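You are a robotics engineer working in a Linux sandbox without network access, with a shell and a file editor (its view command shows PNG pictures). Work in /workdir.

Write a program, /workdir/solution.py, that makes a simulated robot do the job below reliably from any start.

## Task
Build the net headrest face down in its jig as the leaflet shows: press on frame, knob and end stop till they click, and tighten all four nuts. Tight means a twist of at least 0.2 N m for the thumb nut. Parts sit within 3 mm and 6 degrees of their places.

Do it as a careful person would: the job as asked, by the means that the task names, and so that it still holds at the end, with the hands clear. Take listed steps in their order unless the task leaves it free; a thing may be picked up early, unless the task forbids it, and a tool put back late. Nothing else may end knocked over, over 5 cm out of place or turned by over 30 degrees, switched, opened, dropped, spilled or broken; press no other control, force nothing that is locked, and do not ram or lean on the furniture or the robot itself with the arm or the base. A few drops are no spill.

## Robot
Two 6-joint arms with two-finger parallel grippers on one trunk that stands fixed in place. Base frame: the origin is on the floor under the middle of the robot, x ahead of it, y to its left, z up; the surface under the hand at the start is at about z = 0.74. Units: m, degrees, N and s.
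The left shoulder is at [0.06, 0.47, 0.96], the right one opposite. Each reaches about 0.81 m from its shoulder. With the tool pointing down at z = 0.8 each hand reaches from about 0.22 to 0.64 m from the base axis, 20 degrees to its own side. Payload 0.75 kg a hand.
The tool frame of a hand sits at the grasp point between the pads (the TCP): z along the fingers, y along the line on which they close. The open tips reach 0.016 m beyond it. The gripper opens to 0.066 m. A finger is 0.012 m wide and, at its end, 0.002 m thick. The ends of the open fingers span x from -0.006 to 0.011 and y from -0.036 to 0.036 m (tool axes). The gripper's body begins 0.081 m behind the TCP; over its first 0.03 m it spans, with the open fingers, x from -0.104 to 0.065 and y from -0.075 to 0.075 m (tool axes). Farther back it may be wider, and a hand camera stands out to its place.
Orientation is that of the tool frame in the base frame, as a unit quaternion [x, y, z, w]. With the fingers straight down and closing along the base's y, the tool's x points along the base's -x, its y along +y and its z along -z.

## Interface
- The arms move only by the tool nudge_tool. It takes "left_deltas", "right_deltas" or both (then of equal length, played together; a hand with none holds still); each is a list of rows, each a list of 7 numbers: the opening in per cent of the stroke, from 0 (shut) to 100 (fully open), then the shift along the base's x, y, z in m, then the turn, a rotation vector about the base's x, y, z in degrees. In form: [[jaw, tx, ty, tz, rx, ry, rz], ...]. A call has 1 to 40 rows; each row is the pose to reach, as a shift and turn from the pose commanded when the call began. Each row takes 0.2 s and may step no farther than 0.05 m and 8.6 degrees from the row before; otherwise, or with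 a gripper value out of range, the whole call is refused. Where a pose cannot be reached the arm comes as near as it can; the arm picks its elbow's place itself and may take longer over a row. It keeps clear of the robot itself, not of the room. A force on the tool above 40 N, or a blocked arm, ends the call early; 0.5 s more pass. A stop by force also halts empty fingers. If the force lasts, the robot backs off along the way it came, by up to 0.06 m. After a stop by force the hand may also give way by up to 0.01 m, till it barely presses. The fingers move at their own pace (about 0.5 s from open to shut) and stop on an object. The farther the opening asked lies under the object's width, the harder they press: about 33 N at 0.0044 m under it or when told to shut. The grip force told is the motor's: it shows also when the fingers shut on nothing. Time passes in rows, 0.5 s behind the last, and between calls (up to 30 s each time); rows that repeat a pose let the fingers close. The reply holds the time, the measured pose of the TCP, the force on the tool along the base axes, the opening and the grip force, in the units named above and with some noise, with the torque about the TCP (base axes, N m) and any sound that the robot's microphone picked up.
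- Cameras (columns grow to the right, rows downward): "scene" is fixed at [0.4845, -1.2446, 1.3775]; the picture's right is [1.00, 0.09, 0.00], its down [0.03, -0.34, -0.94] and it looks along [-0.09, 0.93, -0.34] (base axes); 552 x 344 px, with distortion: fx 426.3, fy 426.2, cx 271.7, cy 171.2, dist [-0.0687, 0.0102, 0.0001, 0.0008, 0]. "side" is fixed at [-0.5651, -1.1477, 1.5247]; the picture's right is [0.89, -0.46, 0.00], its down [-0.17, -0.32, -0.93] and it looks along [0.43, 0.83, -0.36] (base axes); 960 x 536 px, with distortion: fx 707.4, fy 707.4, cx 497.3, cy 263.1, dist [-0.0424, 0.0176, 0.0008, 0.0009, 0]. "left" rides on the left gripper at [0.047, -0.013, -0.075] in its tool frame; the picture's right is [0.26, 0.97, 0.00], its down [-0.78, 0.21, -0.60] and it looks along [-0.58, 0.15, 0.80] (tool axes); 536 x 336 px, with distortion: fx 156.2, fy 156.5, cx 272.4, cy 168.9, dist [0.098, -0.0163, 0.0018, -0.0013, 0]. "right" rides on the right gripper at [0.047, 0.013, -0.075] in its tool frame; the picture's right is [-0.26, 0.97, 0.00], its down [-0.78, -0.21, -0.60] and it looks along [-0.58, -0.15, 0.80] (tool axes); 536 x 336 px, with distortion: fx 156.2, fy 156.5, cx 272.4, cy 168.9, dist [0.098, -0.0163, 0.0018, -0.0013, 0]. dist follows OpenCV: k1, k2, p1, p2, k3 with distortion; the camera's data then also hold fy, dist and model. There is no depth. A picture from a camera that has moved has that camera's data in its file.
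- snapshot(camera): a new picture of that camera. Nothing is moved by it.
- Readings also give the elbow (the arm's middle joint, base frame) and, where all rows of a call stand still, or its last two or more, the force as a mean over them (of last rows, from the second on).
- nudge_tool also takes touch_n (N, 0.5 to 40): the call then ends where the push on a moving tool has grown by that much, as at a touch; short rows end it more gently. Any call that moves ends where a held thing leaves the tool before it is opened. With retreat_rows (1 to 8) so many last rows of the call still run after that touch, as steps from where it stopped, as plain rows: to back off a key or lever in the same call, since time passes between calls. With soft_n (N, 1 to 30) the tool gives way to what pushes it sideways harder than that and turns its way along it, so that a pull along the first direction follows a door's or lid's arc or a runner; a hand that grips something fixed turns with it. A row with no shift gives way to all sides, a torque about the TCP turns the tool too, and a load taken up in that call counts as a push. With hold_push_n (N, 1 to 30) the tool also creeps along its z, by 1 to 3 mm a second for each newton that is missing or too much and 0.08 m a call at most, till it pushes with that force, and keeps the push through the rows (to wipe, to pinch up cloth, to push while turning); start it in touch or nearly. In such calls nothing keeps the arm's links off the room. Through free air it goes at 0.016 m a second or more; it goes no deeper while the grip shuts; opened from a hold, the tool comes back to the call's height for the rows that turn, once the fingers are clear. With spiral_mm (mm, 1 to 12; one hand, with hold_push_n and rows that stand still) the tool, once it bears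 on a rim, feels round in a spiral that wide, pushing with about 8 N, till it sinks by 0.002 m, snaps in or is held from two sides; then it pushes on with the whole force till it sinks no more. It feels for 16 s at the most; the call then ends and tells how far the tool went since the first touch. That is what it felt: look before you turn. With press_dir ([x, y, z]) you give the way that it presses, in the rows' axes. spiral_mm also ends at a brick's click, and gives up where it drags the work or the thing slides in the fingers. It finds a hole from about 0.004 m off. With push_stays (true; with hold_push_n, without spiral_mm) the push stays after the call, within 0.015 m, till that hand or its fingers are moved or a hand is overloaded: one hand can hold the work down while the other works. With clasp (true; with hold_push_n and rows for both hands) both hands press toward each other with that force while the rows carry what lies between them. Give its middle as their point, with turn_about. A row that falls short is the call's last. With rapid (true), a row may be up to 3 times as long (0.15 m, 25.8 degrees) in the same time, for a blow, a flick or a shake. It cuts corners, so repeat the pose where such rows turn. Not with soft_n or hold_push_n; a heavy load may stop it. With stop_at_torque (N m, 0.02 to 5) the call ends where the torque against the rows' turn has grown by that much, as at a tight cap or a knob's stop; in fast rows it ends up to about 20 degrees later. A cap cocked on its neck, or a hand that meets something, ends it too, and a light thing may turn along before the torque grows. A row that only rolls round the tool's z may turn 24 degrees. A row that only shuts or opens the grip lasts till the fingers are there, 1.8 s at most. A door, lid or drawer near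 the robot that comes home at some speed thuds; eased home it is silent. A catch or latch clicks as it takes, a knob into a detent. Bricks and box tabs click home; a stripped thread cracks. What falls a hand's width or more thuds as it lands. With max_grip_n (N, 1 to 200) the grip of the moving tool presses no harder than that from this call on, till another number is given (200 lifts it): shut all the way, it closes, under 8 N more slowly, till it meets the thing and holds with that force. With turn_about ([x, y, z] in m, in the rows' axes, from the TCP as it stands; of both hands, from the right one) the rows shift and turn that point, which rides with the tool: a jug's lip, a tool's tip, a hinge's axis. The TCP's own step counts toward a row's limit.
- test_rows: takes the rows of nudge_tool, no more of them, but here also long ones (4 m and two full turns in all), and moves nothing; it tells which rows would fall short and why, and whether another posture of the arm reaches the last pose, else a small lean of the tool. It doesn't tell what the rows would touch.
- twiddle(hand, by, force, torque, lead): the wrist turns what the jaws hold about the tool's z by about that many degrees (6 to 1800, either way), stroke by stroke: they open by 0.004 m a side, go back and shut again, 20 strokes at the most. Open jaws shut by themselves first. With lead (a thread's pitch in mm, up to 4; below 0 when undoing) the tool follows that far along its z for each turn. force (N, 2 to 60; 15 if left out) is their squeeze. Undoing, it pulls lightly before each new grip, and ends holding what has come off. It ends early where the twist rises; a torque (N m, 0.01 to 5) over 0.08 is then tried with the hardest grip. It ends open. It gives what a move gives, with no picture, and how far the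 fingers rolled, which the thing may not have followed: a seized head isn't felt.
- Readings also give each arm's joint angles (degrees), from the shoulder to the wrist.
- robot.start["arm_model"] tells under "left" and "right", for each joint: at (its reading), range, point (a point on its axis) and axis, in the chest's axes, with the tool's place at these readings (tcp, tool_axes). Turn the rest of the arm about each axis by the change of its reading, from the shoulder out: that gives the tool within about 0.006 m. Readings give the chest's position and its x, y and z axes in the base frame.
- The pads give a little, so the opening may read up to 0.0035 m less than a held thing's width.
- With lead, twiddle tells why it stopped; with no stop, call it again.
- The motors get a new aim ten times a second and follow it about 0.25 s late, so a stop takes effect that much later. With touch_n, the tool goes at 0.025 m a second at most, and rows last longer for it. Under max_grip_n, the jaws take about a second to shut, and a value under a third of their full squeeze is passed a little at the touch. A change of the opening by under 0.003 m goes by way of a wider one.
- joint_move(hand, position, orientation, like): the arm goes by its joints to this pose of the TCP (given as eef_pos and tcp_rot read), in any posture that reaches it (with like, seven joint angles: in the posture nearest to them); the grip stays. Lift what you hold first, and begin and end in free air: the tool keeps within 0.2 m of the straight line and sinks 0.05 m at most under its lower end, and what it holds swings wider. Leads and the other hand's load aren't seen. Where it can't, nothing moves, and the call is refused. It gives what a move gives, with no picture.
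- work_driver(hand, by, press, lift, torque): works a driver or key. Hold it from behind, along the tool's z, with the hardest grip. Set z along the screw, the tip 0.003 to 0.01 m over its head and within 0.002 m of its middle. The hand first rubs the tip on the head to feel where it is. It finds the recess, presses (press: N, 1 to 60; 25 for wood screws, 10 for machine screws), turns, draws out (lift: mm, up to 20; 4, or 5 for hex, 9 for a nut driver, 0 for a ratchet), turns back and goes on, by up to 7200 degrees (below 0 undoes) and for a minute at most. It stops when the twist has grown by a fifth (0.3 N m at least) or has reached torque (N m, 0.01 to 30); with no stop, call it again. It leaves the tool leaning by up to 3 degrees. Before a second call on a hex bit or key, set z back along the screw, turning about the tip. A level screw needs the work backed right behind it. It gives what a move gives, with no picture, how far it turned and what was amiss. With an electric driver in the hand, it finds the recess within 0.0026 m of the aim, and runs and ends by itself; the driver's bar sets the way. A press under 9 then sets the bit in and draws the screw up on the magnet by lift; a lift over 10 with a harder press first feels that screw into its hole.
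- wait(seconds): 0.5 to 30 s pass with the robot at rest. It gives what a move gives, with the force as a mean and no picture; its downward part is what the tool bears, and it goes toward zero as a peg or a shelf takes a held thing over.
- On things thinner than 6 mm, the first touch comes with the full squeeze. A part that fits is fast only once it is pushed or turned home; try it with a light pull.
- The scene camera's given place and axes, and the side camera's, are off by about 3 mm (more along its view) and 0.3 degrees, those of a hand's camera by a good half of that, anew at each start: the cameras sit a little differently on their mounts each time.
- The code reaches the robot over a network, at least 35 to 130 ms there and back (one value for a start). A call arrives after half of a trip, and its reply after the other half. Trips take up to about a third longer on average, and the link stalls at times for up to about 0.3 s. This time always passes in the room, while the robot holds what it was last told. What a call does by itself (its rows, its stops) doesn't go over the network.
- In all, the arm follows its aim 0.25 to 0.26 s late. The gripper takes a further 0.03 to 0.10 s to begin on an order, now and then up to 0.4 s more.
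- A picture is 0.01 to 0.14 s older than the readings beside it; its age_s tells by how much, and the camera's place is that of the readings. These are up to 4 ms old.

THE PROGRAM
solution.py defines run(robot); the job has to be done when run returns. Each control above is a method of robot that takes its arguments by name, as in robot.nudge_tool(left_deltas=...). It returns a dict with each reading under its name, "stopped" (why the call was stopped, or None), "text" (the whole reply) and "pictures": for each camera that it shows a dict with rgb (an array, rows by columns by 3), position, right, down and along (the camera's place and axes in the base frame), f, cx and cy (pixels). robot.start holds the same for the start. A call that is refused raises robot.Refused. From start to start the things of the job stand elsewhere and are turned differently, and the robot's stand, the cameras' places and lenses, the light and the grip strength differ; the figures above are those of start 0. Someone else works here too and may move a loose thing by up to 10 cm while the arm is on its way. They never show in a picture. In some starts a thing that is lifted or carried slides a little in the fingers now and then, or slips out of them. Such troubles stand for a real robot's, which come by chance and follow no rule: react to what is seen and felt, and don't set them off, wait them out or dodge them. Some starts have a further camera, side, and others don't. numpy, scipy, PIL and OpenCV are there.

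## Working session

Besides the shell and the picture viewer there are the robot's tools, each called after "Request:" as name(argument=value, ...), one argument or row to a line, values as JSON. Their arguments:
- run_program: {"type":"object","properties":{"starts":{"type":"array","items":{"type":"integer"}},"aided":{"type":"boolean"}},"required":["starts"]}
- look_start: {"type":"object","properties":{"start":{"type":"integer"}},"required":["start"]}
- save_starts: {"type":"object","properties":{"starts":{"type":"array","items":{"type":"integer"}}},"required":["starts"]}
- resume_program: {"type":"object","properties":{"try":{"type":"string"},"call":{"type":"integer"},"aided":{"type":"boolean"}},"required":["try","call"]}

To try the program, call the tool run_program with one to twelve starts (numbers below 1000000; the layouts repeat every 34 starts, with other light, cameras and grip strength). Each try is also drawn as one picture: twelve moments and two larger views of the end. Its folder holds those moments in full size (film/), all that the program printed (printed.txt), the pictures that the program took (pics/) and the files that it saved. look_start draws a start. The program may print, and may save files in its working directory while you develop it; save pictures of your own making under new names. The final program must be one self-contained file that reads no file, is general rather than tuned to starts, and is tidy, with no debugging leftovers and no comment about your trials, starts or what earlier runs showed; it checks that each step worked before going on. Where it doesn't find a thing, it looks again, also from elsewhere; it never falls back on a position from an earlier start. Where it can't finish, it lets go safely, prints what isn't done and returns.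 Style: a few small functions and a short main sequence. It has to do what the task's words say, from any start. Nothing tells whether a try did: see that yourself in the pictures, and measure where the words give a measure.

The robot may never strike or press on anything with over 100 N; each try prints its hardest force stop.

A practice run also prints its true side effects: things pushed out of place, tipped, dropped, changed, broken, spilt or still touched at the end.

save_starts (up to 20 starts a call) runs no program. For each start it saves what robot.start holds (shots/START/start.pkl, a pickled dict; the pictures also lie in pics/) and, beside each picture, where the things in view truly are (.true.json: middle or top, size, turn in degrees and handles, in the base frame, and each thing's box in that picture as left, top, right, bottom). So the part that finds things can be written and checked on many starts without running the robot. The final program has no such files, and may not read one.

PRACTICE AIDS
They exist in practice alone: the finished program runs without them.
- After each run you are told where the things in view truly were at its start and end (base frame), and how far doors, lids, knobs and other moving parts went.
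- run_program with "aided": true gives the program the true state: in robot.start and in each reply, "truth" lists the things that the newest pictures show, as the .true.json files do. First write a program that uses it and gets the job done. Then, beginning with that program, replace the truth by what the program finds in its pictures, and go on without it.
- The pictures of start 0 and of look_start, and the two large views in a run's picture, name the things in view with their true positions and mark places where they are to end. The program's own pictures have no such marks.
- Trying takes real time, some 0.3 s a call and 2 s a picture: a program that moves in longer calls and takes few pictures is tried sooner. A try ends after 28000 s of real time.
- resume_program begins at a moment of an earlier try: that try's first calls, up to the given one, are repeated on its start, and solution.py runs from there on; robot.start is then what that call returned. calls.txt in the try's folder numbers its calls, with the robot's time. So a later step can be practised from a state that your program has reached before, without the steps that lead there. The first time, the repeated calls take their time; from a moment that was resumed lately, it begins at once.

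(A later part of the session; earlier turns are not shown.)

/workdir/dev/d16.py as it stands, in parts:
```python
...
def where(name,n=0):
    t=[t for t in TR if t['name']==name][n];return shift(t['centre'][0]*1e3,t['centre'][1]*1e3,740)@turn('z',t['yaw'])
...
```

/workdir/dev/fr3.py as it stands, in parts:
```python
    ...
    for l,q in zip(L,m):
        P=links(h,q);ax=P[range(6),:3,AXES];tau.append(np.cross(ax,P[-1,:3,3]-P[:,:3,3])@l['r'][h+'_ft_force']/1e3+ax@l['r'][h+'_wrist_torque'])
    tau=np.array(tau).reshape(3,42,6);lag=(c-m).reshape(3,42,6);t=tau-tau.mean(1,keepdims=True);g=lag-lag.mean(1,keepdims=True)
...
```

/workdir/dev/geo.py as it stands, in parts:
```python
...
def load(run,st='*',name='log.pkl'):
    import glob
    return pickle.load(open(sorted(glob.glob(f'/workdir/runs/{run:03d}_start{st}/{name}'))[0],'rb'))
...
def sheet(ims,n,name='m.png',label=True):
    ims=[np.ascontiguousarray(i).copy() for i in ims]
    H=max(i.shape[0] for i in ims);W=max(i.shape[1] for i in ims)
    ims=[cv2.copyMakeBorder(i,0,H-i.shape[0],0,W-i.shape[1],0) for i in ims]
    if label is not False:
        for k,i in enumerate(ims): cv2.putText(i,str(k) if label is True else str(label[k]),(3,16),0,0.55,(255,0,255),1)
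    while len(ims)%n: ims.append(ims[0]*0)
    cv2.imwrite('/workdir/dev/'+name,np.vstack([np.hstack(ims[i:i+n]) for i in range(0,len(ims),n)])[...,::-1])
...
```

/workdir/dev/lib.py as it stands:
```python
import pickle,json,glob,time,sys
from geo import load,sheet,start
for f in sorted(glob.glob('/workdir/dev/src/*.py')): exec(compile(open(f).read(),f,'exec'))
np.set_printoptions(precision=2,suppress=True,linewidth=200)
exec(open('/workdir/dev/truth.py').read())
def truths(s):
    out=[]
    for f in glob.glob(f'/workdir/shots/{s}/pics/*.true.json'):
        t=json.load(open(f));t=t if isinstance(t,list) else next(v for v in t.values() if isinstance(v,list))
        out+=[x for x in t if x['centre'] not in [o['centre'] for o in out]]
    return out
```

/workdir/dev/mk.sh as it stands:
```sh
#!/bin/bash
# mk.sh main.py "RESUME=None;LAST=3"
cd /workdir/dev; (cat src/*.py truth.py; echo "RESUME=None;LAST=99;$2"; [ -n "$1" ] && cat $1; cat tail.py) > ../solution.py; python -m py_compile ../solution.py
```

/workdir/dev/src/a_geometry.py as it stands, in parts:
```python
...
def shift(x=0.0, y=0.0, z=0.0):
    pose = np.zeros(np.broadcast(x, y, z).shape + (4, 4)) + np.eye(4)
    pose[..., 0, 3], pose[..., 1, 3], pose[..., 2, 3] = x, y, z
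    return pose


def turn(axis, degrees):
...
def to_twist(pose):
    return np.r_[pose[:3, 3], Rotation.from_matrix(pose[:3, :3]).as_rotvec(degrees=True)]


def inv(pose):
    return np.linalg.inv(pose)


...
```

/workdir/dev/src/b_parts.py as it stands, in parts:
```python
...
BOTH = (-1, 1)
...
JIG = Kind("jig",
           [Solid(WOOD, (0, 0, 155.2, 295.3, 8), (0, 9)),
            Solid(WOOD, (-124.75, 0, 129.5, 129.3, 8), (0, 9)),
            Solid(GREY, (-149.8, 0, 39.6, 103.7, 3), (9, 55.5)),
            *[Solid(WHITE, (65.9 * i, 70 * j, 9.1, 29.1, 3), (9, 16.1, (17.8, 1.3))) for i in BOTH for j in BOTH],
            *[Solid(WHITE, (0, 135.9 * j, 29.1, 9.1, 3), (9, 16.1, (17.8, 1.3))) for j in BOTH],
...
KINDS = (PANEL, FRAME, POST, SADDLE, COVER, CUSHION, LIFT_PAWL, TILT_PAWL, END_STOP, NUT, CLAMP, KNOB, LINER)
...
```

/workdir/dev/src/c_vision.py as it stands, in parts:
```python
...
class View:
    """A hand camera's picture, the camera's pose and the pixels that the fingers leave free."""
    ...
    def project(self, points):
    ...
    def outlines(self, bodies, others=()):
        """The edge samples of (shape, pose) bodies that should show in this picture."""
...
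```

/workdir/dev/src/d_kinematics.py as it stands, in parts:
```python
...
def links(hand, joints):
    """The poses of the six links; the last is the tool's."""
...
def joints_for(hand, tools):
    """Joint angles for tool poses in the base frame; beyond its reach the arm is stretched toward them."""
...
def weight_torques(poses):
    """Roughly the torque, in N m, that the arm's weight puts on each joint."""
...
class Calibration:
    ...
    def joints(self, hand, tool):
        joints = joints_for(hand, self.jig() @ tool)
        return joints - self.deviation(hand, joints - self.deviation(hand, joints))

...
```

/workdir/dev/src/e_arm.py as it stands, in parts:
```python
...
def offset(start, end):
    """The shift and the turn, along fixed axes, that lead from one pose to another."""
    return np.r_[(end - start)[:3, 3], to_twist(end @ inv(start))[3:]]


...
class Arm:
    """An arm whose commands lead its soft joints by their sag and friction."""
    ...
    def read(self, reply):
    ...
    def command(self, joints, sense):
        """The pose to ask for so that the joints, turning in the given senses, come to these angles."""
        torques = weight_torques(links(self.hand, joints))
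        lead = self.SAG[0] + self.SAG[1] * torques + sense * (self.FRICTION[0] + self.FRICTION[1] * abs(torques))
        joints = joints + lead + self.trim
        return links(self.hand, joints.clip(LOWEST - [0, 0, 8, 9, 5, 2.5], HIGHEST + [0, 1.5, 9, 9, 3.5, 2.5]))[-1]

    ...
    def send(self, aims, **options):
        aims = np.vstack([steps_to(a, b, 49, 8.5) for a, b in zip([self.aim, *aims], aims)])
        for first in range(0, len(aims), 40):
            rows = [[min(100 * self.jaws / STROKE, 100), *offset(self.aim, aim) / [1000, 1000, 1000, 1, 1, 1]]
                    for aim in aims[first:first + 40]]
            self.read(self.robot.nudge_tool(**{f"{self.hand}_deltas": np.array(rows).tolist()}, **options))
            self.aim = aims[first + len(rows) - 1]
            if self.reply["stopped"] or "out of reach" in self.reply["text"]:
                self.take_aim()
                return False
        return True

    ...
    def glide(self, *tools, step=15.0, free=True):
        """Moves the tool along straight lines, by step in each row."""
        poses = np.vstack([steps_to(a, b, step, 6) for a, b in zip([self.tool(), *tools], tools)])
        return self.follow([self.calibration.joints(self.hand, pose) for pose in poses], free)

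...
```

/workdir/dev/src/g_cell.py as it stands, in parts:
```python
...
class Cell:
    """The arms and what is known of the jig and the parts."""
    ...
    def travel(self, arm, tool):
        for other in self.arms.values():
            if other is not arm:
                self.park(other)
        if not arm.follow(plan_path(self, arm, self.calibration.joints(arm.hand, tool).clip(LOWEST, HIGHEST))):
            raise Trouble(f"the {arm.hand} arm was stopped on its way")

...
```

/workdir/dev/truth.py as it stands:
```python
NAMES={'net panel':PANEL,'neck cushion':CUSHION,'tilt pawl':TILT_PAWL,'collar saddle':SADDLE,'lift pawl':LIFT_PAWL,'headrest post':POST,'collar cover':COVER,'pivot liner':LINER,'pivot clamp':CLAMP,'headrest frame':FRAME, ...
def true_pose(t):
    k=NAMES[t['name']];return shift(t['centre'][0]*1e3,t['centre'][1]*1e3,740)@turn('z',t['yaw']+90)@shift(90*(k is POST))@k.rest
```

```bash
cd /workdir/dev; grep -v '^ \|^<\|^Key' ../runs/012_start{0,16}/notes.txt -h; cat > dv.py <<'E'
from lib import *
KN={k.name:k for k in (JIG,*KINDS)}
def log(run,st='*'):
    f=open(sorted(glob.glob(f'/workdir/runs/{run:03d}_start{st}/log.pkl')+glob.glob(f'/workdir/runs/{run:03d}_start{st}_*/log.pkl'))[0],'rb');L=[]
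    while True:
        try: L.append(pickle.load(f))
        except Exception: return L
def mkview(l):
    v=View(dict(rgb=cv2.imdecode(l['png'],1),f=l['focal'][0],fy=l['focal'][1],cx=l['centre'][0],cy=l['centre'][1],dist=l['lens']),l['pose']);v.free=cv2.imdecode(l['free'],0);v.l=l;return v
def B(b): return [(KN[n].shape,p) for n,p in b]
def show(L,call,size=(480,330),which=None,draw=True,pad=25,box=None):
    l=[l for l in L if l['kind']=='view' and l['call']<=call][-1];v=mkview(l);F=[f for f in L if f['kind']=='fit' and f['pic']==l['call']];P=[];txt=str(l['call'])
    for f in F:
        v.pose=f['pose'];P.append(v.project(v.outlines([(s,f['move']@p) for s,p in B(f['bodies'])],B(f['others']))[:,:3]));txt+=' %s %.2f'%(f['bodies'][0][0].split()[-1],f['share'])
    lo,hi=np.zeros(2),np.array([536.,336])
    if which is not None and len(P)>which and len(P[which]): lo,hi=P[which].min(0)-pad,P[which].max(0)+pad
    if box: lo,hi=np.array(box[:2],float),np.array(box[2:],float)
    k=(np.array(size)/(hi-lo)).min();o=np.array(size)/2-k*(lo+hi)/2
    im=cv2.warpAffine((255*(v.rgb/255)**0.75).astype('u1'),np.array([[k,0,o[0]],[0,k,o[1]]]),size,flags=cv2.INTER_CUBIC)
    for p,c in zip(P*draw,itertools.cycle([(255,255,0),(0,255,0),(255,0,255),(0,255,255)])):
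        for u in (p*k+o).round().astype(int)[::1 if k>1.5 else 2]: cv2.circle(im,tuple(map(int,u)),int(k>3),c,-1)
    cv2.putText(im,txt,(3,15),0,0.5,(255,0,0),1);return im
def views(L,a=0,b=1e9): return [l['call'] for l in L if l['kind']=='view' and a<=l['call']<=b]
def fits(L,a=0,b=1e9,jig=False):
    for f in L:
        if f['kind']=='fit' and a<=f['call']<=b and (jig or f['by'][-1]!='look'):
            print(f['call'],f['bodies'][0][0],f['by'][-2],'%.2f'%f['share'],to_twist(inv(f['pivot'])@f['move']@f['pivot']).round(1))
def moves(L,a=0,b=1e9):
    for f in L:
        if f['kind']=='nudge_tool': r=f['r']
        if f['kind']=='follow' and a<=f['call']<=b: print(f['call'],f['hand'][0],len(f['path']),f['tool'][:3,3].round(1),'err',f['err'].round(1),'F',r.get(f['hand']+'_mean force',r[f['hand']+'_ft_force']),'w %.1f'%f['opening'])
E
python - <<'E'
from dv import *
L=log(12,0);fits(L);moves(L,30)
E
```

```text
19 33s left 7 [529.8 -26.8 0.0] [-0.0 -0.3 0.2 0.6 -0.3 0.3]
34 68s right 14 [530.5 -26.8 0.1] [0.1 -0.3 0.1 1.2 -1.3 0.2]
34 68s == step 0 net panel cpu 3
55 102s in [1.0 0.5 5.8 -0.3 -0.2 0.1]
56 103s down [1.5 0.8 2.8 -0.1 -0.0 0.1]
57 103s seen [1.0 1.4 2.1 -1.3 -0.2 0.0]
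60 106s rest [0.7 0.3 -0.4 0.3 -0.1 -0.1] 0.78
60 106s truth [2.0 -5.0 21.0] 0.00 0 [10.0 33.0]
60 106s == step 1 cushion cpu 5
80 145s in [1.2 -0.4 11.3 0.4 0.1 0.1]
87 152s in [1.8 -0.1 11.4 0.4 -0.2 0.3]
94 158s in [2.5 -0.1 12.1 0.3 -0.3 -0.1]
100 164s in [3.2 0.5 12.8 0.8 -0.7 0.7]
104 168s in [2.7 -0.4 12.5 0.2 -0.5 0.9]
111 175s in [2.0 -0.8 11.9 0.1 -0.3 -0.1]
112 176s down [2.1 -0.8 11.7 0.2 -0.2 -0.1]
113 176s seen [1.6 -0.9 11.5 -0.7 -0.2 -0.2]
116 179s rest [-1.1 -1.3 2.6 -2.0 -0.3 0.3] 0.33
116 179s truth [-26.0 -4.0 23.0] 180.00 0 [12.0 34.0]
116 179s == step 2 frame cpu 7
116 179s Traceback (most recent call last):

116 179s end cpu 7
19 35s left 7 [485.9 69.3 0.0] [-0.1 0.2 -0.5 -0.1 -1.2 4.2]
35 74s right 14 [482.8 66.5 -0.2] [0.9 0.1 -0.2 -3.2 -0.7 2.6]
35 74s == step 0 net panel cpu 3
55 112s in [1.1 -1.1 6.6 -0.3 -0.3 0.2]
62 119s in [1.1 -0.8 6.4 -0.3 -0.3 0.1]
69 126s in [0.7 -1.3 8.5 -0.3 -0.4 0.1]
76 132s in [0.5 -0.3 8.1 -0.1 -0.2 -0.0]
81 137s in [0.9 -2.7 7.0 -0.3 -0.5 -0.5]
86 142s in [0.4 -2.2 7.1 -0.5 -0.3 -0.4]
87 143s down [0.6 -3.1 4.7 -0.7 -0.7 -0.4]
88 143s seen [0.8 -3.6 4.7 -0.3 0.5 -0.4]
91 146s rest [-0.4 2.8 -1.2 0.2 -1.5 -0.0] 0.65
91 146s truth [1.0 -4.0 21.0] 0.00 0 [10.0 33.0]
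91 146s Traceback (most recent call last):

91 146s end cpu 6
37 net panel pick_up 0.44 [-2.6  5.1 -0.   0.  -0.  -0.8]
39 net panel pick_up 0.53 [-1.2  0.3 -0.   0.   0.  -0.6]
44 net panel pick_up 0.44 [ 0.4  2.1 -0.   0.   0.  -0.1]
46 net panel track_held 0.89 [-2.9 -0.3  1.1  1.1  0.2 -0.2]
48 net panel track_held 0.96 [-1.2  0.1  0.4  0.5 -0.   0.1]
48 jig sight 0.73 [ 0.  -1.1 -0.3  0.1  0.2 -0.4]
50 net panel track_held 0.95 [-0.6  0.2  0.2  0.2  0.   0.1]
50 jig sight 0.71 [-0.5  0.  -0.3  0.1  0.3 -0. ]
57 net panel track_held 0.78 [-0.2  0.1  0.1  0.5  1.3  0.3]
57 jig sight 0.70 [-0.3 -0.1  0.7 -0.  -0.1  0. ]
60 net panel fit_part 0.78 [ 0.7  0.3 -0.4  0.3 -0.1 -0.1]
60 net panel fit_part 0.73 [ 0.6  0.7 -0.   0.   0.  -0.1]
63 cushion pick_up 0.87 [-1.2  6.3  0.  -0.   0.  -0.3]
65 cushion pick_up 0.82 [-1.8 -1.   0.   0.  -0.  -0.1]
69 cushion pick_up 0.50 [-0.7 -1.2  0.   0.  -0.   0.2]
71 cushion track_held 0.89 [ 1.7  0.3 -1.3  0.4  0.6  0.3]
74 cushion track_held 0.28 [-0.8  1.1 -1.6  0.5  1.7 -0.2]
74 net panel sight 0.84 [-0.2  0.7 -0.6  0.1 -0.1  0.1]
76 cushion track_held 0.30 [ 0.5  0.3 -1.7  0.4 -0.2 -0. ]
76 net panel sight 0.81 [-0.3  0.8 -0.7  0.1  0.1  0.1]
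82 cushion track_held 0.25 [ 0.4  0.  -0.8  0.1  2.1 -0.1]
82 net panel sight 0.80 [-0.1  0.1 -0.9  0.1  0.1 -0.2]
89 cushion track_held 0.37 [ 0.5 -0.6 -0.5 -0.2  3.2  0.5]
89 net panel sight 0.80 [ 0.9  0.5 -0.9  0.1  0.   0.2]
96 cushion track_held 0.36 [-0.2  0.7 -0.1  0.2  0.3 -1. ]
96 net panel sight 0.78 [ 0.8  0.8 -1.1  0.1  0.1  0.4]
102 cushion track_held 0.32 [ 0.  -0.1 -0.1  0.   2.5 -0.1]
102 net panel sight 0.84 [ 0.2  0.1 -1.3  0.1  0.  -0.2]
106 cushion track_held 0.33 [ 0.3  0.  -0.1  0.1  3.  -0.3]
106 net panel sight 0.79 [ 0.9  0.2 -1.2  0.1  0.1 -0. ]
113 cushion track_held 0.31 [-0.4 -0.  -0.3 -0.1 -0.8 -0.2]
113 net panel sight 0.80 [ 0.5  0.6 -1.2  0.1  0.1  0.2]
116 cushion fit_part 0.33 [-1.2 -0.9  2.6 -2.  -0.3  0.3]
116 cushion fit_part 0.25 [-1.5  0.3  0.  -0.  -0.   0. ]
31 r 12 [-201.8    1.9  200.4] err [-1.8  1.9  0.4  0.4  0.2  0.1] F [4.6, 9.5, -1.4] w 65.9
33 r 14 [-199.4   88.8  197.8] err [ 0.6 -1.2 -2.2 -0.1 -0.1 -0.1] F [-9.7, -12.4, -2.1] w 65.9
35 r 25 [-255.5 -438.4  305.8] err [ 1.2 -0.2  2.3  0.3 -0.1 -0.3] F [4.0, 0.9, 3.7] w 65.9
36 l 26 [  1.1 321.9  73.2] err [-1.2 -0.5  0.7  0.1  0.  -0.2] F [-14.2, 4.2, 0.9] w 35.1
38 l 3 [  0.9 327.3  42.7] err [ 0.5 -0.1  0.2  0.1  0.2  0.2] F [2.7, -1.6, 2.1] w 35.1
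40 l 4 [  0.7 328.5  20.2] err [ 0.9  1.   0.6  0.2 -0.1  0.3] F [2.9, -0.9, 2.9] w 35.1
41 l 1 [ -0.7 328.9  18.3] err [-0.5  1.4 -1.3  0.   0.1  0.1] F [10.9, -3.5, -2.0] w 35.1
42 l 1 [ -0.7 328.6  19.2] err [-0.5  1.1 -0.4  0.   0.2  0.1] F [-6.7, 2.9, -1.6] w 35.1
45 l 4 [ -2.1 329.   46.8] err [-1.4  0.5 -3.7  0.3  0.4  0.2] F [0.8, -0.7, -6.0] w 15.3
47 l 23 [-52.3   4.4  70.9] err [-1.2 -1.2  0.7  0.1 -0.1 -0.1] F [2.2, -1.7, 1.6] w 15.3
49 l 4 [-49.9   3.1  43.9] err [ 0.8 -0.7 -1.1 -0.3 -0.4 -0.1] F [3.8, -3.5, 0.5] w 15.3
51 l 1 [-52.4   5.3  39.9] err [-1.4  1.1 -4.5  0.2  0.1 -0.1] F [-6.9, 6.3, -0.9] w 15.3
52 l 1 [-52.2   4.3  44.2] err [-1.2  0.1 -0.3  0.2  0.3 -0.2] F [-12.8, 12.0, 1.2] w 15.3
53 l 1 [-52.1   5.3  42.9] err [-1.2  1.1 -1.6  0.3  0.2 -0.3] F [-1.8, 1.7, -4.5] w 15.3
54 l 1 [-50.    3.6  45.6] err [ 0.9 -0.6  1.1 -0.2 -0.2  0.1] F [16.0, -15.2, -5.4] w 15.3
55 l 4 [-50.    4.7  38.3] err [ 1.   0.5  3.8 -0.3 -0.2  0.1] F [-3.5, 4.1, 2.6] w 15.3
56 l 2 [-49.5   5.   35.3] err [ 1.5  0.8  4.8 -0.1 -0.   0.1] F [-15.0, 14.9, 5.1] w 15.3
59 l 4 [-48.3   3.8  73. ] err [ 1.1 -1.5  3.5 -0.4 -0.3 -0.2] F [0.2, -0.5, -4.5] w 23.3
61 l 27 [-259.6  500.1  302.2] err [-0.1  0.4  0.9  0.1 -0.4  0.2] F [5.5, -0.1, 1.7] w 23.3
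62 r 23 [  50.6 -309.2   70.8] err [ 0.3  0.7 -0.4  0.1  0.  -0.3] F [-7.2, -2.9, 1.9] w 48.1
64 r 2 [  48.1 -301.    40.5] err [-0.9  2.6 -0.7 -0.3  0.2  0.1] F [-0.1, -0.9, 3.6] w 48.1
66 r 1 [  47.8 -302.7   41.2] err [ 0.5  1.9 -0.   0.2 -0.1 -0.1] F [8.4, 2.2, -5.0] w 48.1
67 r 3 [  47.1 -305.5   24.9] err [-0.1 -0.9  1.3  0.  -0.1  0.1] F [1.7, 1.2, 3.3] w 48.1
70 r 4 [  45.7 -306.1   53.9] err [-0.9 -0.2 -0.   0.2  0.1  0.2] F [1.4, 0.9, -6.2] w 26.9
73 r 46 [-29.6  -7.8  76.3] err [-0.9  0.8 -1.4 -0.2 -0.1 -0.2] F [2.3, 1.3, 3.3] w 26.9
75 r 4 [-28.2  -8.4  48.8] err [ 1.5 -0.8 -1.3 -0.2 -0.3 -0.1] F [-5.7, -6.4, 2.0] w 26.9
77 r 1 [-29.3  -8.2  47.2] err [ 0.7 -0.6 -0.1  0.1 -0.2 -0.1] F [12.5, 10.8, -4.3] w 26.9
78 r 1 [-30.   -9.1  45.8] err [-0.  -1.6 -1.4 -0.1 -0.1 -0. ] F [-8.3, -6.4, 0.9] w 26.9
79 r 1 [-30.   -8.1  46.3] err [-0.  -0.6 -0.9 -0.   0.2  0.1] F [-11.5, -9.0, 2.6] w 26.9
80 r 4 [-28.8  -8.   42.6] err [ 1.2 -0.4  5.3  0.4  0.1  0.1] F [-11.7, -11.1, 9.6] w 26.9
81 r 1 [-29.4  -8.4  47.6] err [ 0.6 -0.9 -0.6 -0.   0.1  0.1] F [5.8, 5.5, -4.6] w 26.9
83 r 1 [-30.6  -5.7  47.6] err [-0.3  1.   1.1  0.1 -0.1 -0.2] F [-10.6, -8.9, 3.1] w 26.9
84 r 1 [-30.3  -5.7  47.6] err [-0.1  1.   1.1  0.1 -0.  -0.1] F [-11.6, -8.6, 2.6] w 26.9
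85 r 1 [-30.6  -6.2  47.6] err [-0.3  0.5  1.1  0.   0.1  0. ] F [-0.1, 0.1, -0.1] w 26.9
86 r 1 [-29.8  -5.5  47.9] err [ 0.4  1.1  1.4  0.2 -0.2  0.1] F [5.9, 4.4, -0.3] w 26.9
87 r 4 [-28.4  -6.7  41.9] err [ 1.8 -0.1  5.4  0.4 -0.2  0.3] F [-2.0, -2.6, 8.1] w 26.9
88 r 1 [-29.2  -7.5  48.2] err [ 1.1 -0.9  0.7  0.1 -0.  -0.1] F [12.1, 10.0, -4.7] w 26.9
90 r 1 [-30.2  -8.8  45.1] err [ 0.3 -1.9 -1.3 -0.2 -0.  -0.2] F [-11.3, -10.3, 0.8] w 26.9
91 r 1 [-29.9  -7.5  44.4] err [ 0.6 -0.6 -2.  -0.1 -0.1 -0. ] F [-11.7, -9.9, 1.5] w 26.9
92 r 1 [-29.9  -6.1  48.8] err [ 0.6  0.8  2.5  0.2  0.1 -0.1] F [13.7, 12.1, -3.5] w 26.9
93 r 1 [-30.5  -8.5  43.3] err [ 0.  -1.6 -3.1 -0.   0.  -0.4] F [-2.5, -2.6, -2.6] w 26.9
94 r 3 [-28.   -6.9  42.4] err [ 2.5 -0.1  6.1  0.3 -0.3 -0.1] F [-14.3, -14.2, 9.3] w 26.9
95 r 1 [-30.4  -9.1  44.1] err [ 0.1 -2.3 -3.2 -0.3  0.5 -0.4] F [7.9, 5.6, -4.6] w 26.9
97 r 1 [-30.9  -8.5  44.7] err [ 0.4 -1.6 -1.4 -0.3  0.3  0.2] F [7.1, 5.6, -3.7] w 26.9
98 r 1 [-31.1  -6.2  47.5] err [ 0.2  0.7  1.3  0.  -0.   0.1] F [14.8, 11.0, -3.9] w 26.9
99 r 1 [-31.   -6.3  46.8] err [ 0.2  0.6  0.6  0.1 -0.2  0.1] F [13.7, 11.6, -3.1] w 26.9
100 r 4 [-28.1  -6.4  42.9] err [ 3.2  0.5  6.8  0.8 -0.7  0.7] F [-10.0, -10.7, 8.9] w 26.9
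101 r 1 [-30.4  -6.1  49.7] err [ 0.9  0.8  2.5  0.  -0.4  0.2] F [2.7, 1.8, -4.2] w 26.9
103 r 1 [-30.5  -5.4  47.4] err [ 0.1  0.2  1.2  0.3 -0.3  0.3] F [-13.7, -11.3, 2.7] w 26.9
104 r 4 [-27.9  -6.   42.8] err [ 2.7 -0.4  6.5  0.2 -0.5  0.9] F [-11.6, -11.2, 8.6] w 26.9
105 r 1 [-31.2  -5.6  47.9] err [-0.6  0.   0.6 -0.1 -0.2  0.3] F [13.3, 11.6, -4.1] w 26.9
107 r 1 [-30.8  -6.6  47.3] err [ 0.6 -1.2  0.7  0.1 -0.  -0.3] F [-11.3, -10.5, 1.6] w 26.9
108 r 1 [-30.7  -6.6  47.1] err [ 0.7 -1.2  0.6 -0.  -0.2 -0.2] F [-10.4, -8.4, 1.4] w 26.9
109 r 1 [-30.8  -6.   46.4] err [ 0.6 -0.5 -0.1  0.  -0.1  0. ] F [-4.6, -4.7, 1.1] w 26.9
110 r 1 [-30.8  -6.   46.3] err [ 0.6 -0.5 -0.2  0.  -0.1  0.1] F [-5.1, -4.8, 1.1] w 26.9
111 r 4 [-29.4  -6.2  42.4] err [ 2.  -0.8  5.9  0.1 -0.3 -0.1] F [0.2, -2.1, 10.1] w 26.9
112 r 2 [-29.2  -6.2  42.3] err [ 2.1 -0.8  6.7  0.2 -0.2 -0.1] F [-6.4, -9.1, 11.1] w 26.9
115 r 4 [-31.1  -5.7  77. ] err [-1.1  0.8 -0.4  0.1  0.2  0.2] F [0.9, 1.0, -5.1] w 34.9
```

```bash
cd /workdir/dev; python - <<'E'
from dv import *
L=log(12,0);sheet([show(L,c,(640,400)) for c in (39,46,50,69,76,116)],2,label=False)
E
```

```text
(no output)
```

View /workdir/dev/m.png

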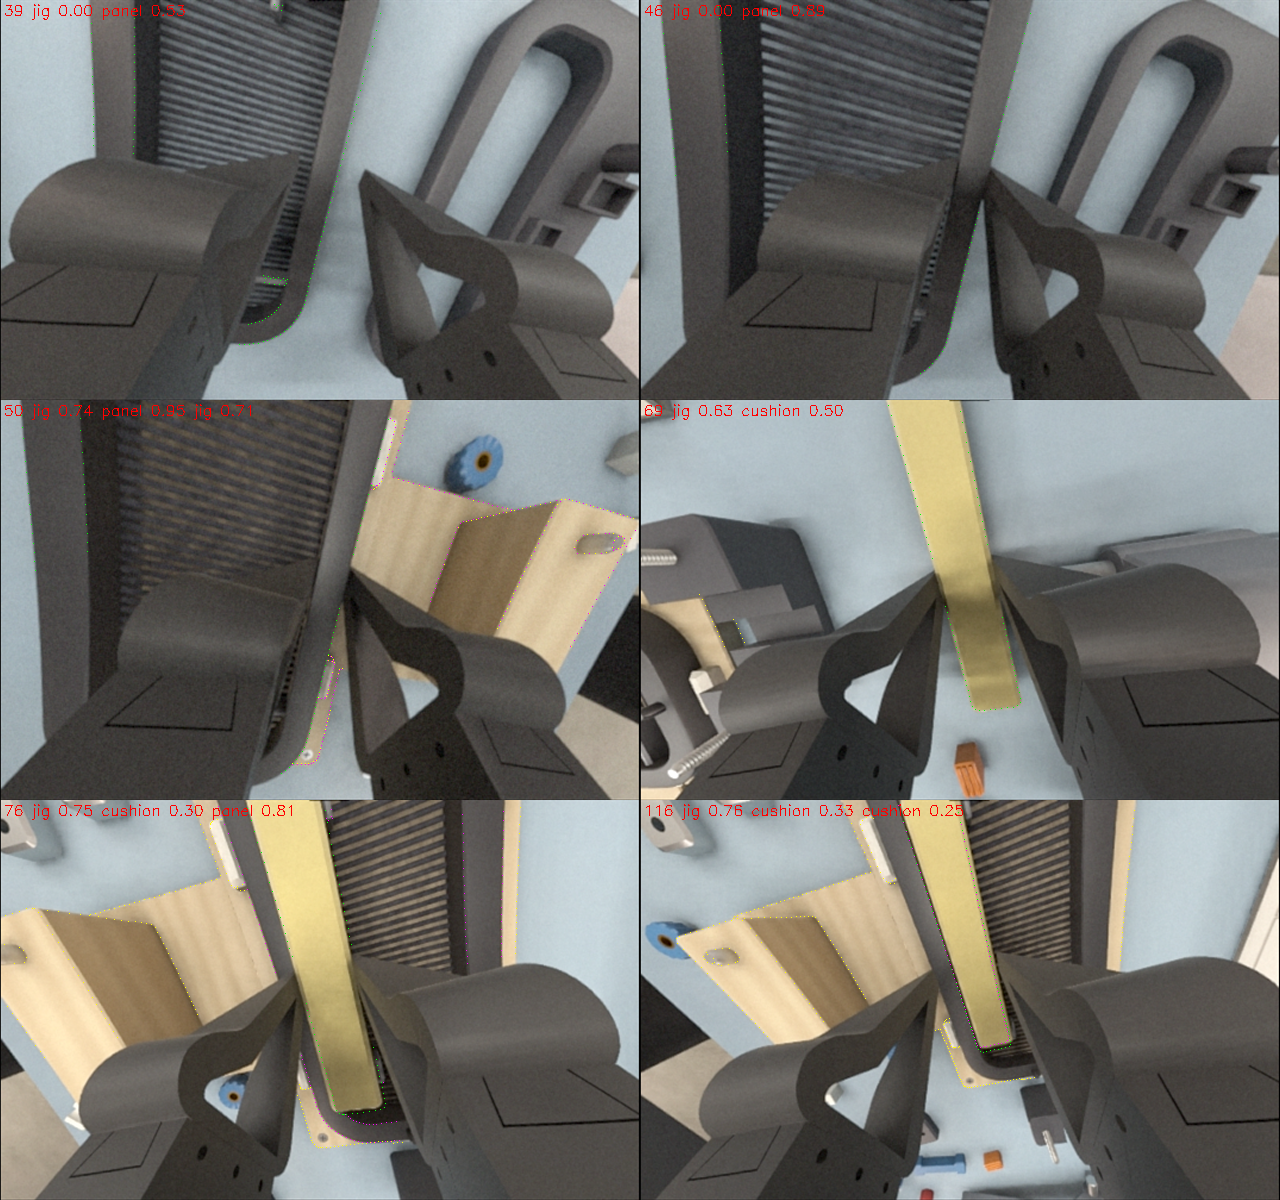

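```bash
cd /workdir/dev; cat > lag.py <<'E'
from dv import *
def lagdata(L,h):
    out=[]
    for f in L:
        if f['kind']=='follow' and f['hand']==h and f['free']:
            s=np.zeros(6)
            for a,b in zip([f['q0'],*f['path']],f['path']): s=(s+(b-a)/0.06).clip(-1,1)
            out.append(dict(s=s,lead=joints_for(h,f['aim'])-f['q'],t=weight_torques(links(h,f['q'])),d=f['q']-f['q0'],want=f['path'][-1]-f['q0'],n=len(f['path']),held=f['held'],e=f['q']-f['path'][-1],q=f['q'],err=f['err']))
    return {k:np.array([o[k] for o in out]) for k in out[0]}
if __name__=='__main__':
  ims=[]
  for run,st,h in eval(sys.argv[1]):
    D=lagdata(log(run,st),h)
    for j in range(6):
        im=np.full((220,250,3),255,'u1');sy=(200,45,100,200,150,200)[j]
        cv2.line(im,(125,0),(125,240),(200,200,200));cv2.line(im,(0,110),(300,110),(200,200,200))
        for i in range(len(D['n'])):
            y=D['lead'][i,j]-Arm.SAG[0,j]-Arm.SAG[1,j]*D['t'][i,j];x=D['d'][i,j] if D['n'][i]<8 else D['s'][i,j]*20
            cv2.circle(im,(int(125+20*np.arcsinh(x/0.1)),int(110-sy*y)),3,[(0,0,255),(0,150,0),(255,0,0)][int(round(D['s'][i,j]))+1],-1 if D['held'][i] else 1)
        f=Arm.FRICTION[0,j]+Arm.FRICTION[1,j]*np.abs(D['t'][:,j]).mean()
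        for k in BOTH: cv2.line(im,(0,int(110+k*f*sy)),(300,int(110+k*f*sy)),(200,200,0))
        cv2.putText(im,f'{st}{h[0]} j{j} y+-{110/sy:.1f}',(5,210),0,.45,(0,0,0));ims.append(im)
  sheet(ims,6,label=False)
E
python lag.py "[(12,0,'left'),(12,0,'right'),(12,16,'left')]"
```

```text
(no output)
```

View /workdir/dev/m.png

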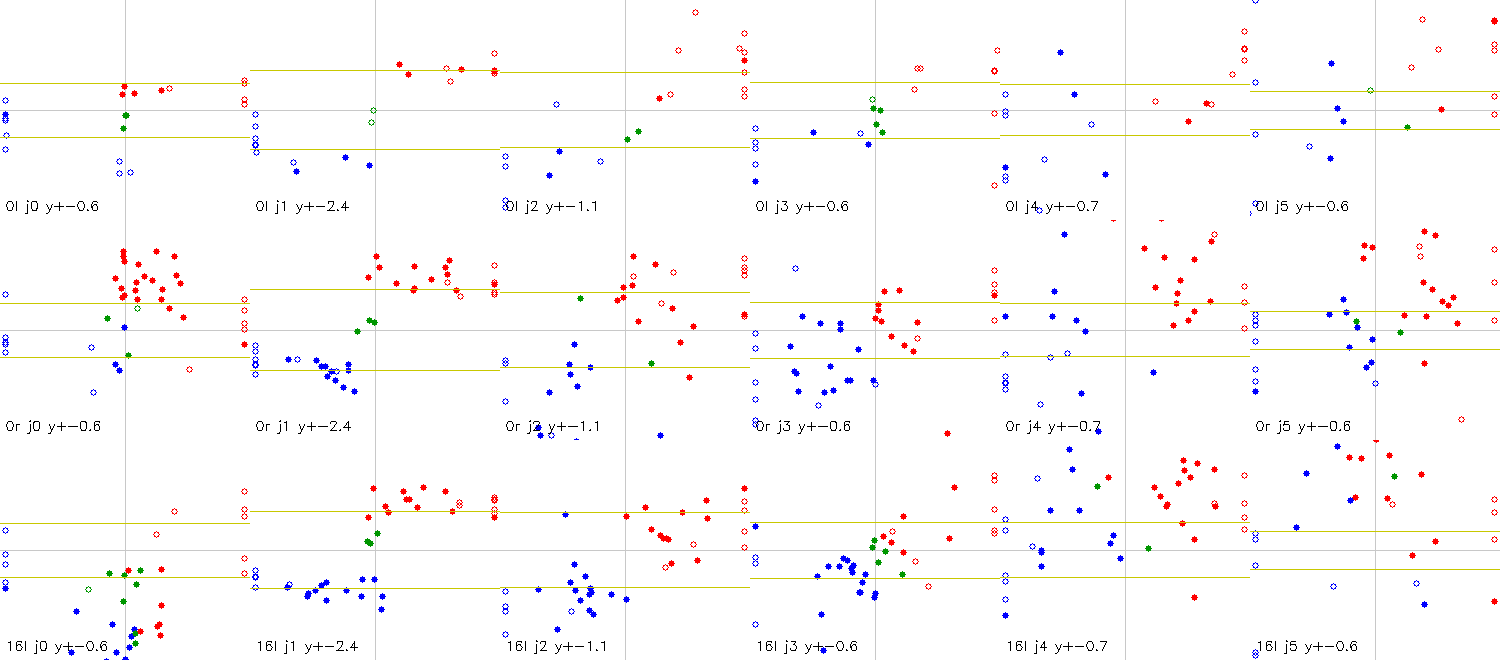

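```bash
cd /workdir/dev; cat x7.py; python - <<'E'
from lag import *
ims=[]
for run,st,h in [(12,0,'left'),(12,0,'right'),(12,16,'left')]:
    D=lagdata(log(run,st),h)
    s=np.where(np.abs(D['d'])>0.08,np.sign(D['d']),0);s=np.where(D['n'][:,None]>1,D['s'],s)
    m=Arm.SAG[0]+Arm.SAG[1]*D['t']+s*(Arm.FRICTION[0]+Arm.FRICTION[1]*np.abs(D['t']))
    R=np.array([offset(links(h,q+l)[-1],links(h,q+a)[-1]) for q,l,a in zip(D['q'],D['lead'],m)])
    print(R.std(0),np.diff(R,axis=0).std(0)/1.414,(R[4:]-R[:-4]).std(0)/1.414)
    for j in range(6):
        im=np.full((200,250,3),255,'u1');sy=(25,25,25,100,100,100)[j];cv2.line(im,(0,100),(300,100),(200,200,200))
        P=np.c_[np.linspace(3,247,len(R)),100-sy*R[:,j]].astype('i4');cv2.polylines(im,[P],False,(0,0,255))
        for p,n in zip(P,D['n']): cv2.circle(im,tuple(map(int,p)),2,(255,0,0) if n>1 else (0,0,0),-1)
        ims.append(im)
sheet(ims,6)
E
```

```text
def run(robot):
    log('start',robot.start)
    arms={h:Arm(robot,h) for h in SIDE}
    rng=np.random.default_rng(1)
    def sync(h,p,R):
        a=arms[h];a.r=robot.joint_move(hand=h,position=[float(x) for x in p],orientation=Rot.from_matrix(R).as_quat().tolist());a.p=np.array(p);a.R=R
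        log('go',a.r,h=h)
    for h in SIDE: sync(h,[0.35,-0.45*SIDE[h],1.0],ori(0,0))
    for x,y,z,pitch in ((0.33,0.35,0.87,0),(0.45,0.16,0.87,10),(0.62,0.14,0.87,35)):
        for h in SIDE:
            p=[x,-y*SIDE[h],z];sync(h,p,ori(azim(h,p),pitch))
        q0={h:ik(h,a.p,a.R) for h,a in arms.items()};q=dict(q0)
        for k in range(24):
            rows={}
            for h,a in arms.items():
                n=q0[h]+rng.uniform(-1,1,7)*[.5,2.2,0,1,.8,1,.8]
                rows[h+'_deltas']=rows_q(a,[(n+q[h])/2,n]+[n]*(k%3));q[h]=n
            log('fr',robot.nudge_tool(**rows),q=dict(q),hold=k%3)
            if k%4==0:
                for t in (0.5,1,3): log('wait',robot.wait(seconds=t),q=dict(q))
    sync('left',[0.40,0.16,1.0],ori(-90,50))
    for yaw in (0,45,90,135,180,-60):
        sync('right',[0.42,-0.06,0.88],ori(yaw,0));arms['left'].snap()
    for h in SIDE: sync(h,[0.35,-0.45*SIDE[h],1.0],ori(0,0))
[1.44 1.31 4.04 0.33 0.33 0.22] [1.37 1.15 3.69 0.29 0.31 0.18] [1.49 1.36 3.76 0.28 0.3  0.23]
[1.46 1.44 2.57 0.23 0.27 0.22] [1.06 1.01 2.62 0.21 0.25 0.17] [1.2  1.43 2.1  0.21 0.2  0.22]
[2.08 1.75 4.19 0.38 0.38 0.53] [1.22 0.93 3.18 0.33 0.32 0.23] [1.67 1.11 3.89 0.39 0.39 0.36]
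```

View /workdir/dev/m.png

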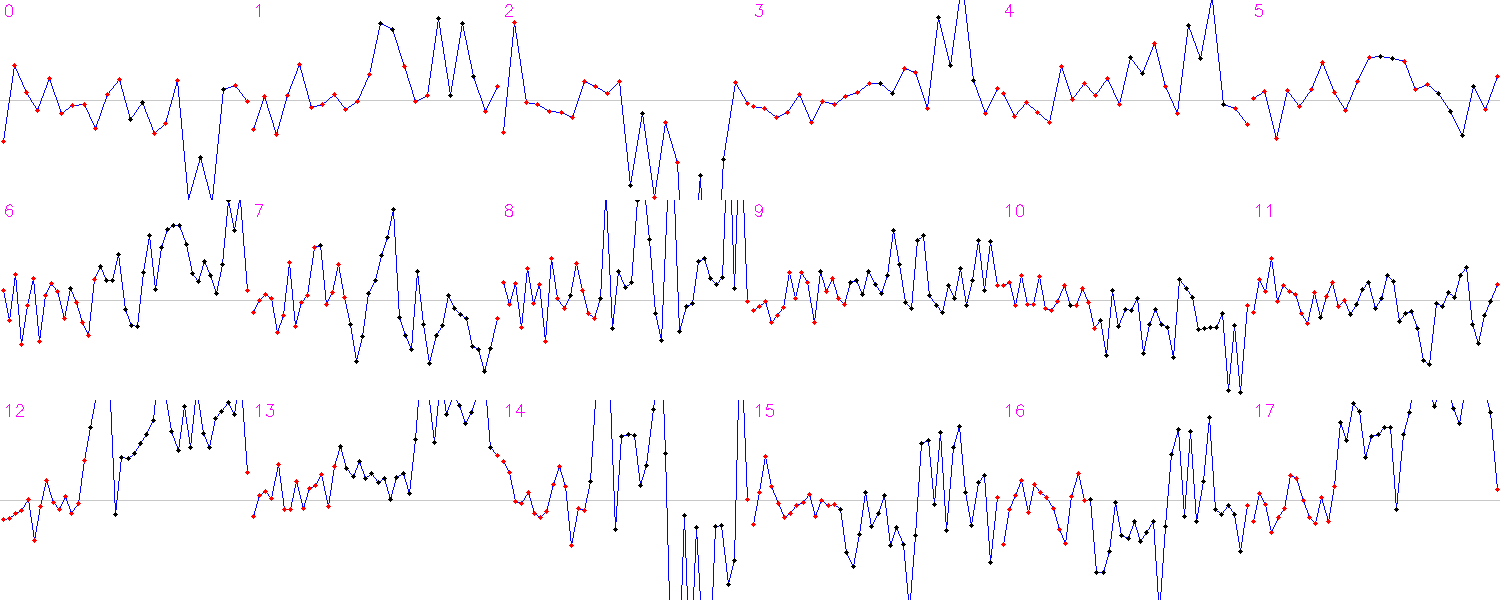

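```bash
cd /workdir/dev; cat > main2.py <<'E'
def run(robot):
    cell=Cell(robot);cell.calibration.values[:2]=(600,0)
    arm=cell.arms['left'];P=shift(-110,200,170)@turn('z',-35)@turn('y',175)
    cell.travel(arm,P)
    def rep(name,Q,ramp):
        Q=np.array(Q);k=np.arange(len(Q))
        if ramp: Q=Q-np.polynomial.polynomial.polyval(k,np.polynomial.polynomial.polyfit(k,Q,1)).T+Q[0]
        R=np.array([offset(links('left',Q[0])[-1],links('left',q)[-1]) for q in Q])
        print(name,'q',(Q.std(0)*100).round(0),'x',(R.std(0)*100).round(0))
    d=np.array([.3,.3,.5,1,1,1])
    for name,step,n,opt in (('tiny',0.03,1,{}),('small',0.1,1,{}),('small5',0.1,5,{}),('mid',0.4,1,{}),('small touch',0.1,1,dict(touch_n=40)),('small soft',0.1,1,dict(soft_n=30))):
        arm.glide(P);q0=arm.joints+2*d;arm.send([arm.command(q0,1)]);Q=[]
        for k in range(16):
            arm.send([arm.command(q0+step*d*(k+1),1)]*n,**opt);Q.append(arm.joints)
        rep(name,Q,True)
        if step<0.2 and not opt: print((np.diff(np.array(Q),axis=0)[:,[0,4,5]].T*100).round().astype(int))
    arm.glide(P);Q=[]
    for k in range(10): arm.send([arm.aim]);Q.append(arm.joints)
    rep('still',Q,False)
    q0=arm.joints.copy()
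    for name,n,opt in (('back1',1,{}),('back8',8,{}),('touch',1,dict(touch_n=40)),('joint',0,{})):
        Q=[]
        for k in range(10):
            arm.send([arm.command(q0-1.5*d,-1)])
            if n: arm.send([arm.command(q0,1)]*n,**opt)
            else:
                arm.aim=arm.command(q0,1);arm.read(robot.joint_move(hand='left',position=(arm.aim[:3,3]/1000).tolist(),orientation=Rotation.from_matrix(arm.aim[:3,:3]).as_quat().tolist()))
            Q.append(arm.joints)
        rep(name,Q,False);print('  mean',((np.mean(Q,0)-q0)*100).round())
E
./mk.sh main2.py ""
```

```text
(no output)
```

Request:
run_program(
  starts=[0],
  aided=true,
)

```text
start 0: the program ran to its end; ended at 210 s after 205 calls; force stops 0; side effects: none; picture: runs/013_start0/film.png
truly, at the start (base frame, m): net panel middle [0.517, 0.246, 0.751], turned 175.0 degrees; neck cushion middle [0.587, -0.334, 0.751], turned 6.0 degrees; tilt pawl middle [0.453, -0.32, 0.747], turned -170.0 degrees; collar saddle middle [0.567, -0.22, 0.77], turned -177.0 degrees; lift pawl middle [0.375, -0.315, 0.746], turned -100.0 degrees; headrest post middle [0.483, -0.425, 0.752], turned -90.0 degrees; collar cover middle [0.34, -0.241, 0.746], turned 6.0 degrees; pivot liner middle [0.299, -0.144, 0.748], turned 83.0 degrees; pivot clamp middle [0.401, 0.102, 0.747], turned -97.0 degrees; pivot liner middle [0.28, -0.098, 0.748], turned -54.0 degrees; pivot clamp middle [0.349, 0.095, 0.746], turned -94.0 degrees; headrest frame middle [0.55, 0.426, 0.769], turned 170.0 degrees; coat knob middle [0.309, 0.165, 0.754], turned 44.0 degrees; end stop middle [0.325, -0.395, 0.747], turned 102.0 degrees; thumb nut middle [0.272, 0.11, 0.747], turned 143.0 degrees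; thumb nut middle [0.404, -0.111, 0.747], turned 82.0 degrees
truly, at the end (base frame, m): net panel middle [0.517, 0.246, 0.751], turned 175.0 degrees; neck cushion middle [0.587, -0.334, 0.751], turned 6.0 degrees; tilt pawl middle [0.453, -0.32, 0.747], turned -170.0 degrees; collar saddle middle [0.567, -0.22, 0.77], turned -177.0 degrees; lift pawl middle [0.375, -0.315, 0.746], turned -100.0 degrees; headrest post middle [0.483, -0.425, 0.752], turned -90.0 degrees; collar cover middle [0.34, -0.241, 0.746], turned 6.0 degrees; pivot liner middle [0.299, -0.144, 0.748], turned 83.0 degrees; pivot clamp middle [0.401, 0.102, 0.747], turned -97.0 degrees; pivot liner middle [0.28, -0.098, 0.748], turned -54.0 degrees; pivot clamp middle [0.349, 0.095, 0.746], turned -94.0 degrees; headrest frame middle [0.55, 0.426, 0.769], turned 170.0 degrees; coat knob middle [0.309, 0.165, 0.754], turned 44.0 degrees; end stop middle [0.325, -0.395, 0.747], turned 102.0 degrees; thumb nut middle [0.272, 0.11, 0.747], turned 143.0 degrees; thumb nut middle [0.404, -0.111, 0.747], turned 82.0 degrees
tiny q [ 2.  4. 12.  3. 11. 11.] x [53. 26. 43.  9. 11. 12.]
[[-1  0  1  2  1 -1 -2  0  1 -1  1  0  8  0  1]
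 [-1 -2  4 -8  2  2  6 -4  2 37 -1  0  1  0 -8]
 [ 0  0 27  5 16 -1 -1  0  1 -3  0  0  3  0  0]]
small q [ 6. 11.  8.  7. 15. 11.] x [59. 54. 98. 17. 18. 11.]
[[ -1   3  -2   1   1   0   2   1  -1  -1   4  18  -3   7   1]
 [  4  22  10   0   1   0  76 -23 -14  54   0  -5  29  -1  19]
 [ -1   0  25  11  -2   0  -3  31  12  -3   2   7  41   9   5]]
small5 q [ 4.  5. 10.  5. 14. 11.] x [38. 49. 64.  8. 14. 10.]
[[12 -2  3  2  3  3  2 18  1 -4  4 10 -2  1  4]
 [29 -1 -2 10  1  2  6 62 -1 10 21 -1 20  3  7]
 [11 -4  1  4 40  2 -2 30 -4  1 38 10  3  1  1]]
mid q [ 6.  7. 14. 10. 14. 14.] x [38. 41. 32.  9. 11. 15.]
small touch q [ 3. 11.  8.  7. 12. 14.] x [49. 40. 87. 13. 18. 15.]
small soft q [ 3.  7. 10.  8. 19. 15.] x [54. 47. 57. 15. 17. 15.]
still q [1. 8. 5. 1. 3. 1.] x [29. 24. 94.  8. 13.  1.]
back1 q [13. 21. 24. 12. 28. 21.] x [ 47.  92. 132.  16.  23.  12.]
  mean [ 18.  20. -15.  -4. -31. -28.]
back8 q [12. 18. 31. 12. 23. 10.] x [108.  68. 127.  16.  18.   9.]
  mean [ 11.  26.  -1.  -3. -31. -20.]
touch q [16. 19. 26.  7. 25. 24.] x [121. 116.  77.  12.  11.  15.]
  mean [  8.  48. -53.  -5.   2. -18.]
joint q [ 7. 10. 12. 12. 16. 14.] x [37. 31. 82.  9. 15.  9.]
  mean [  8. -24.  25.   2. -29.  -6.]
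```

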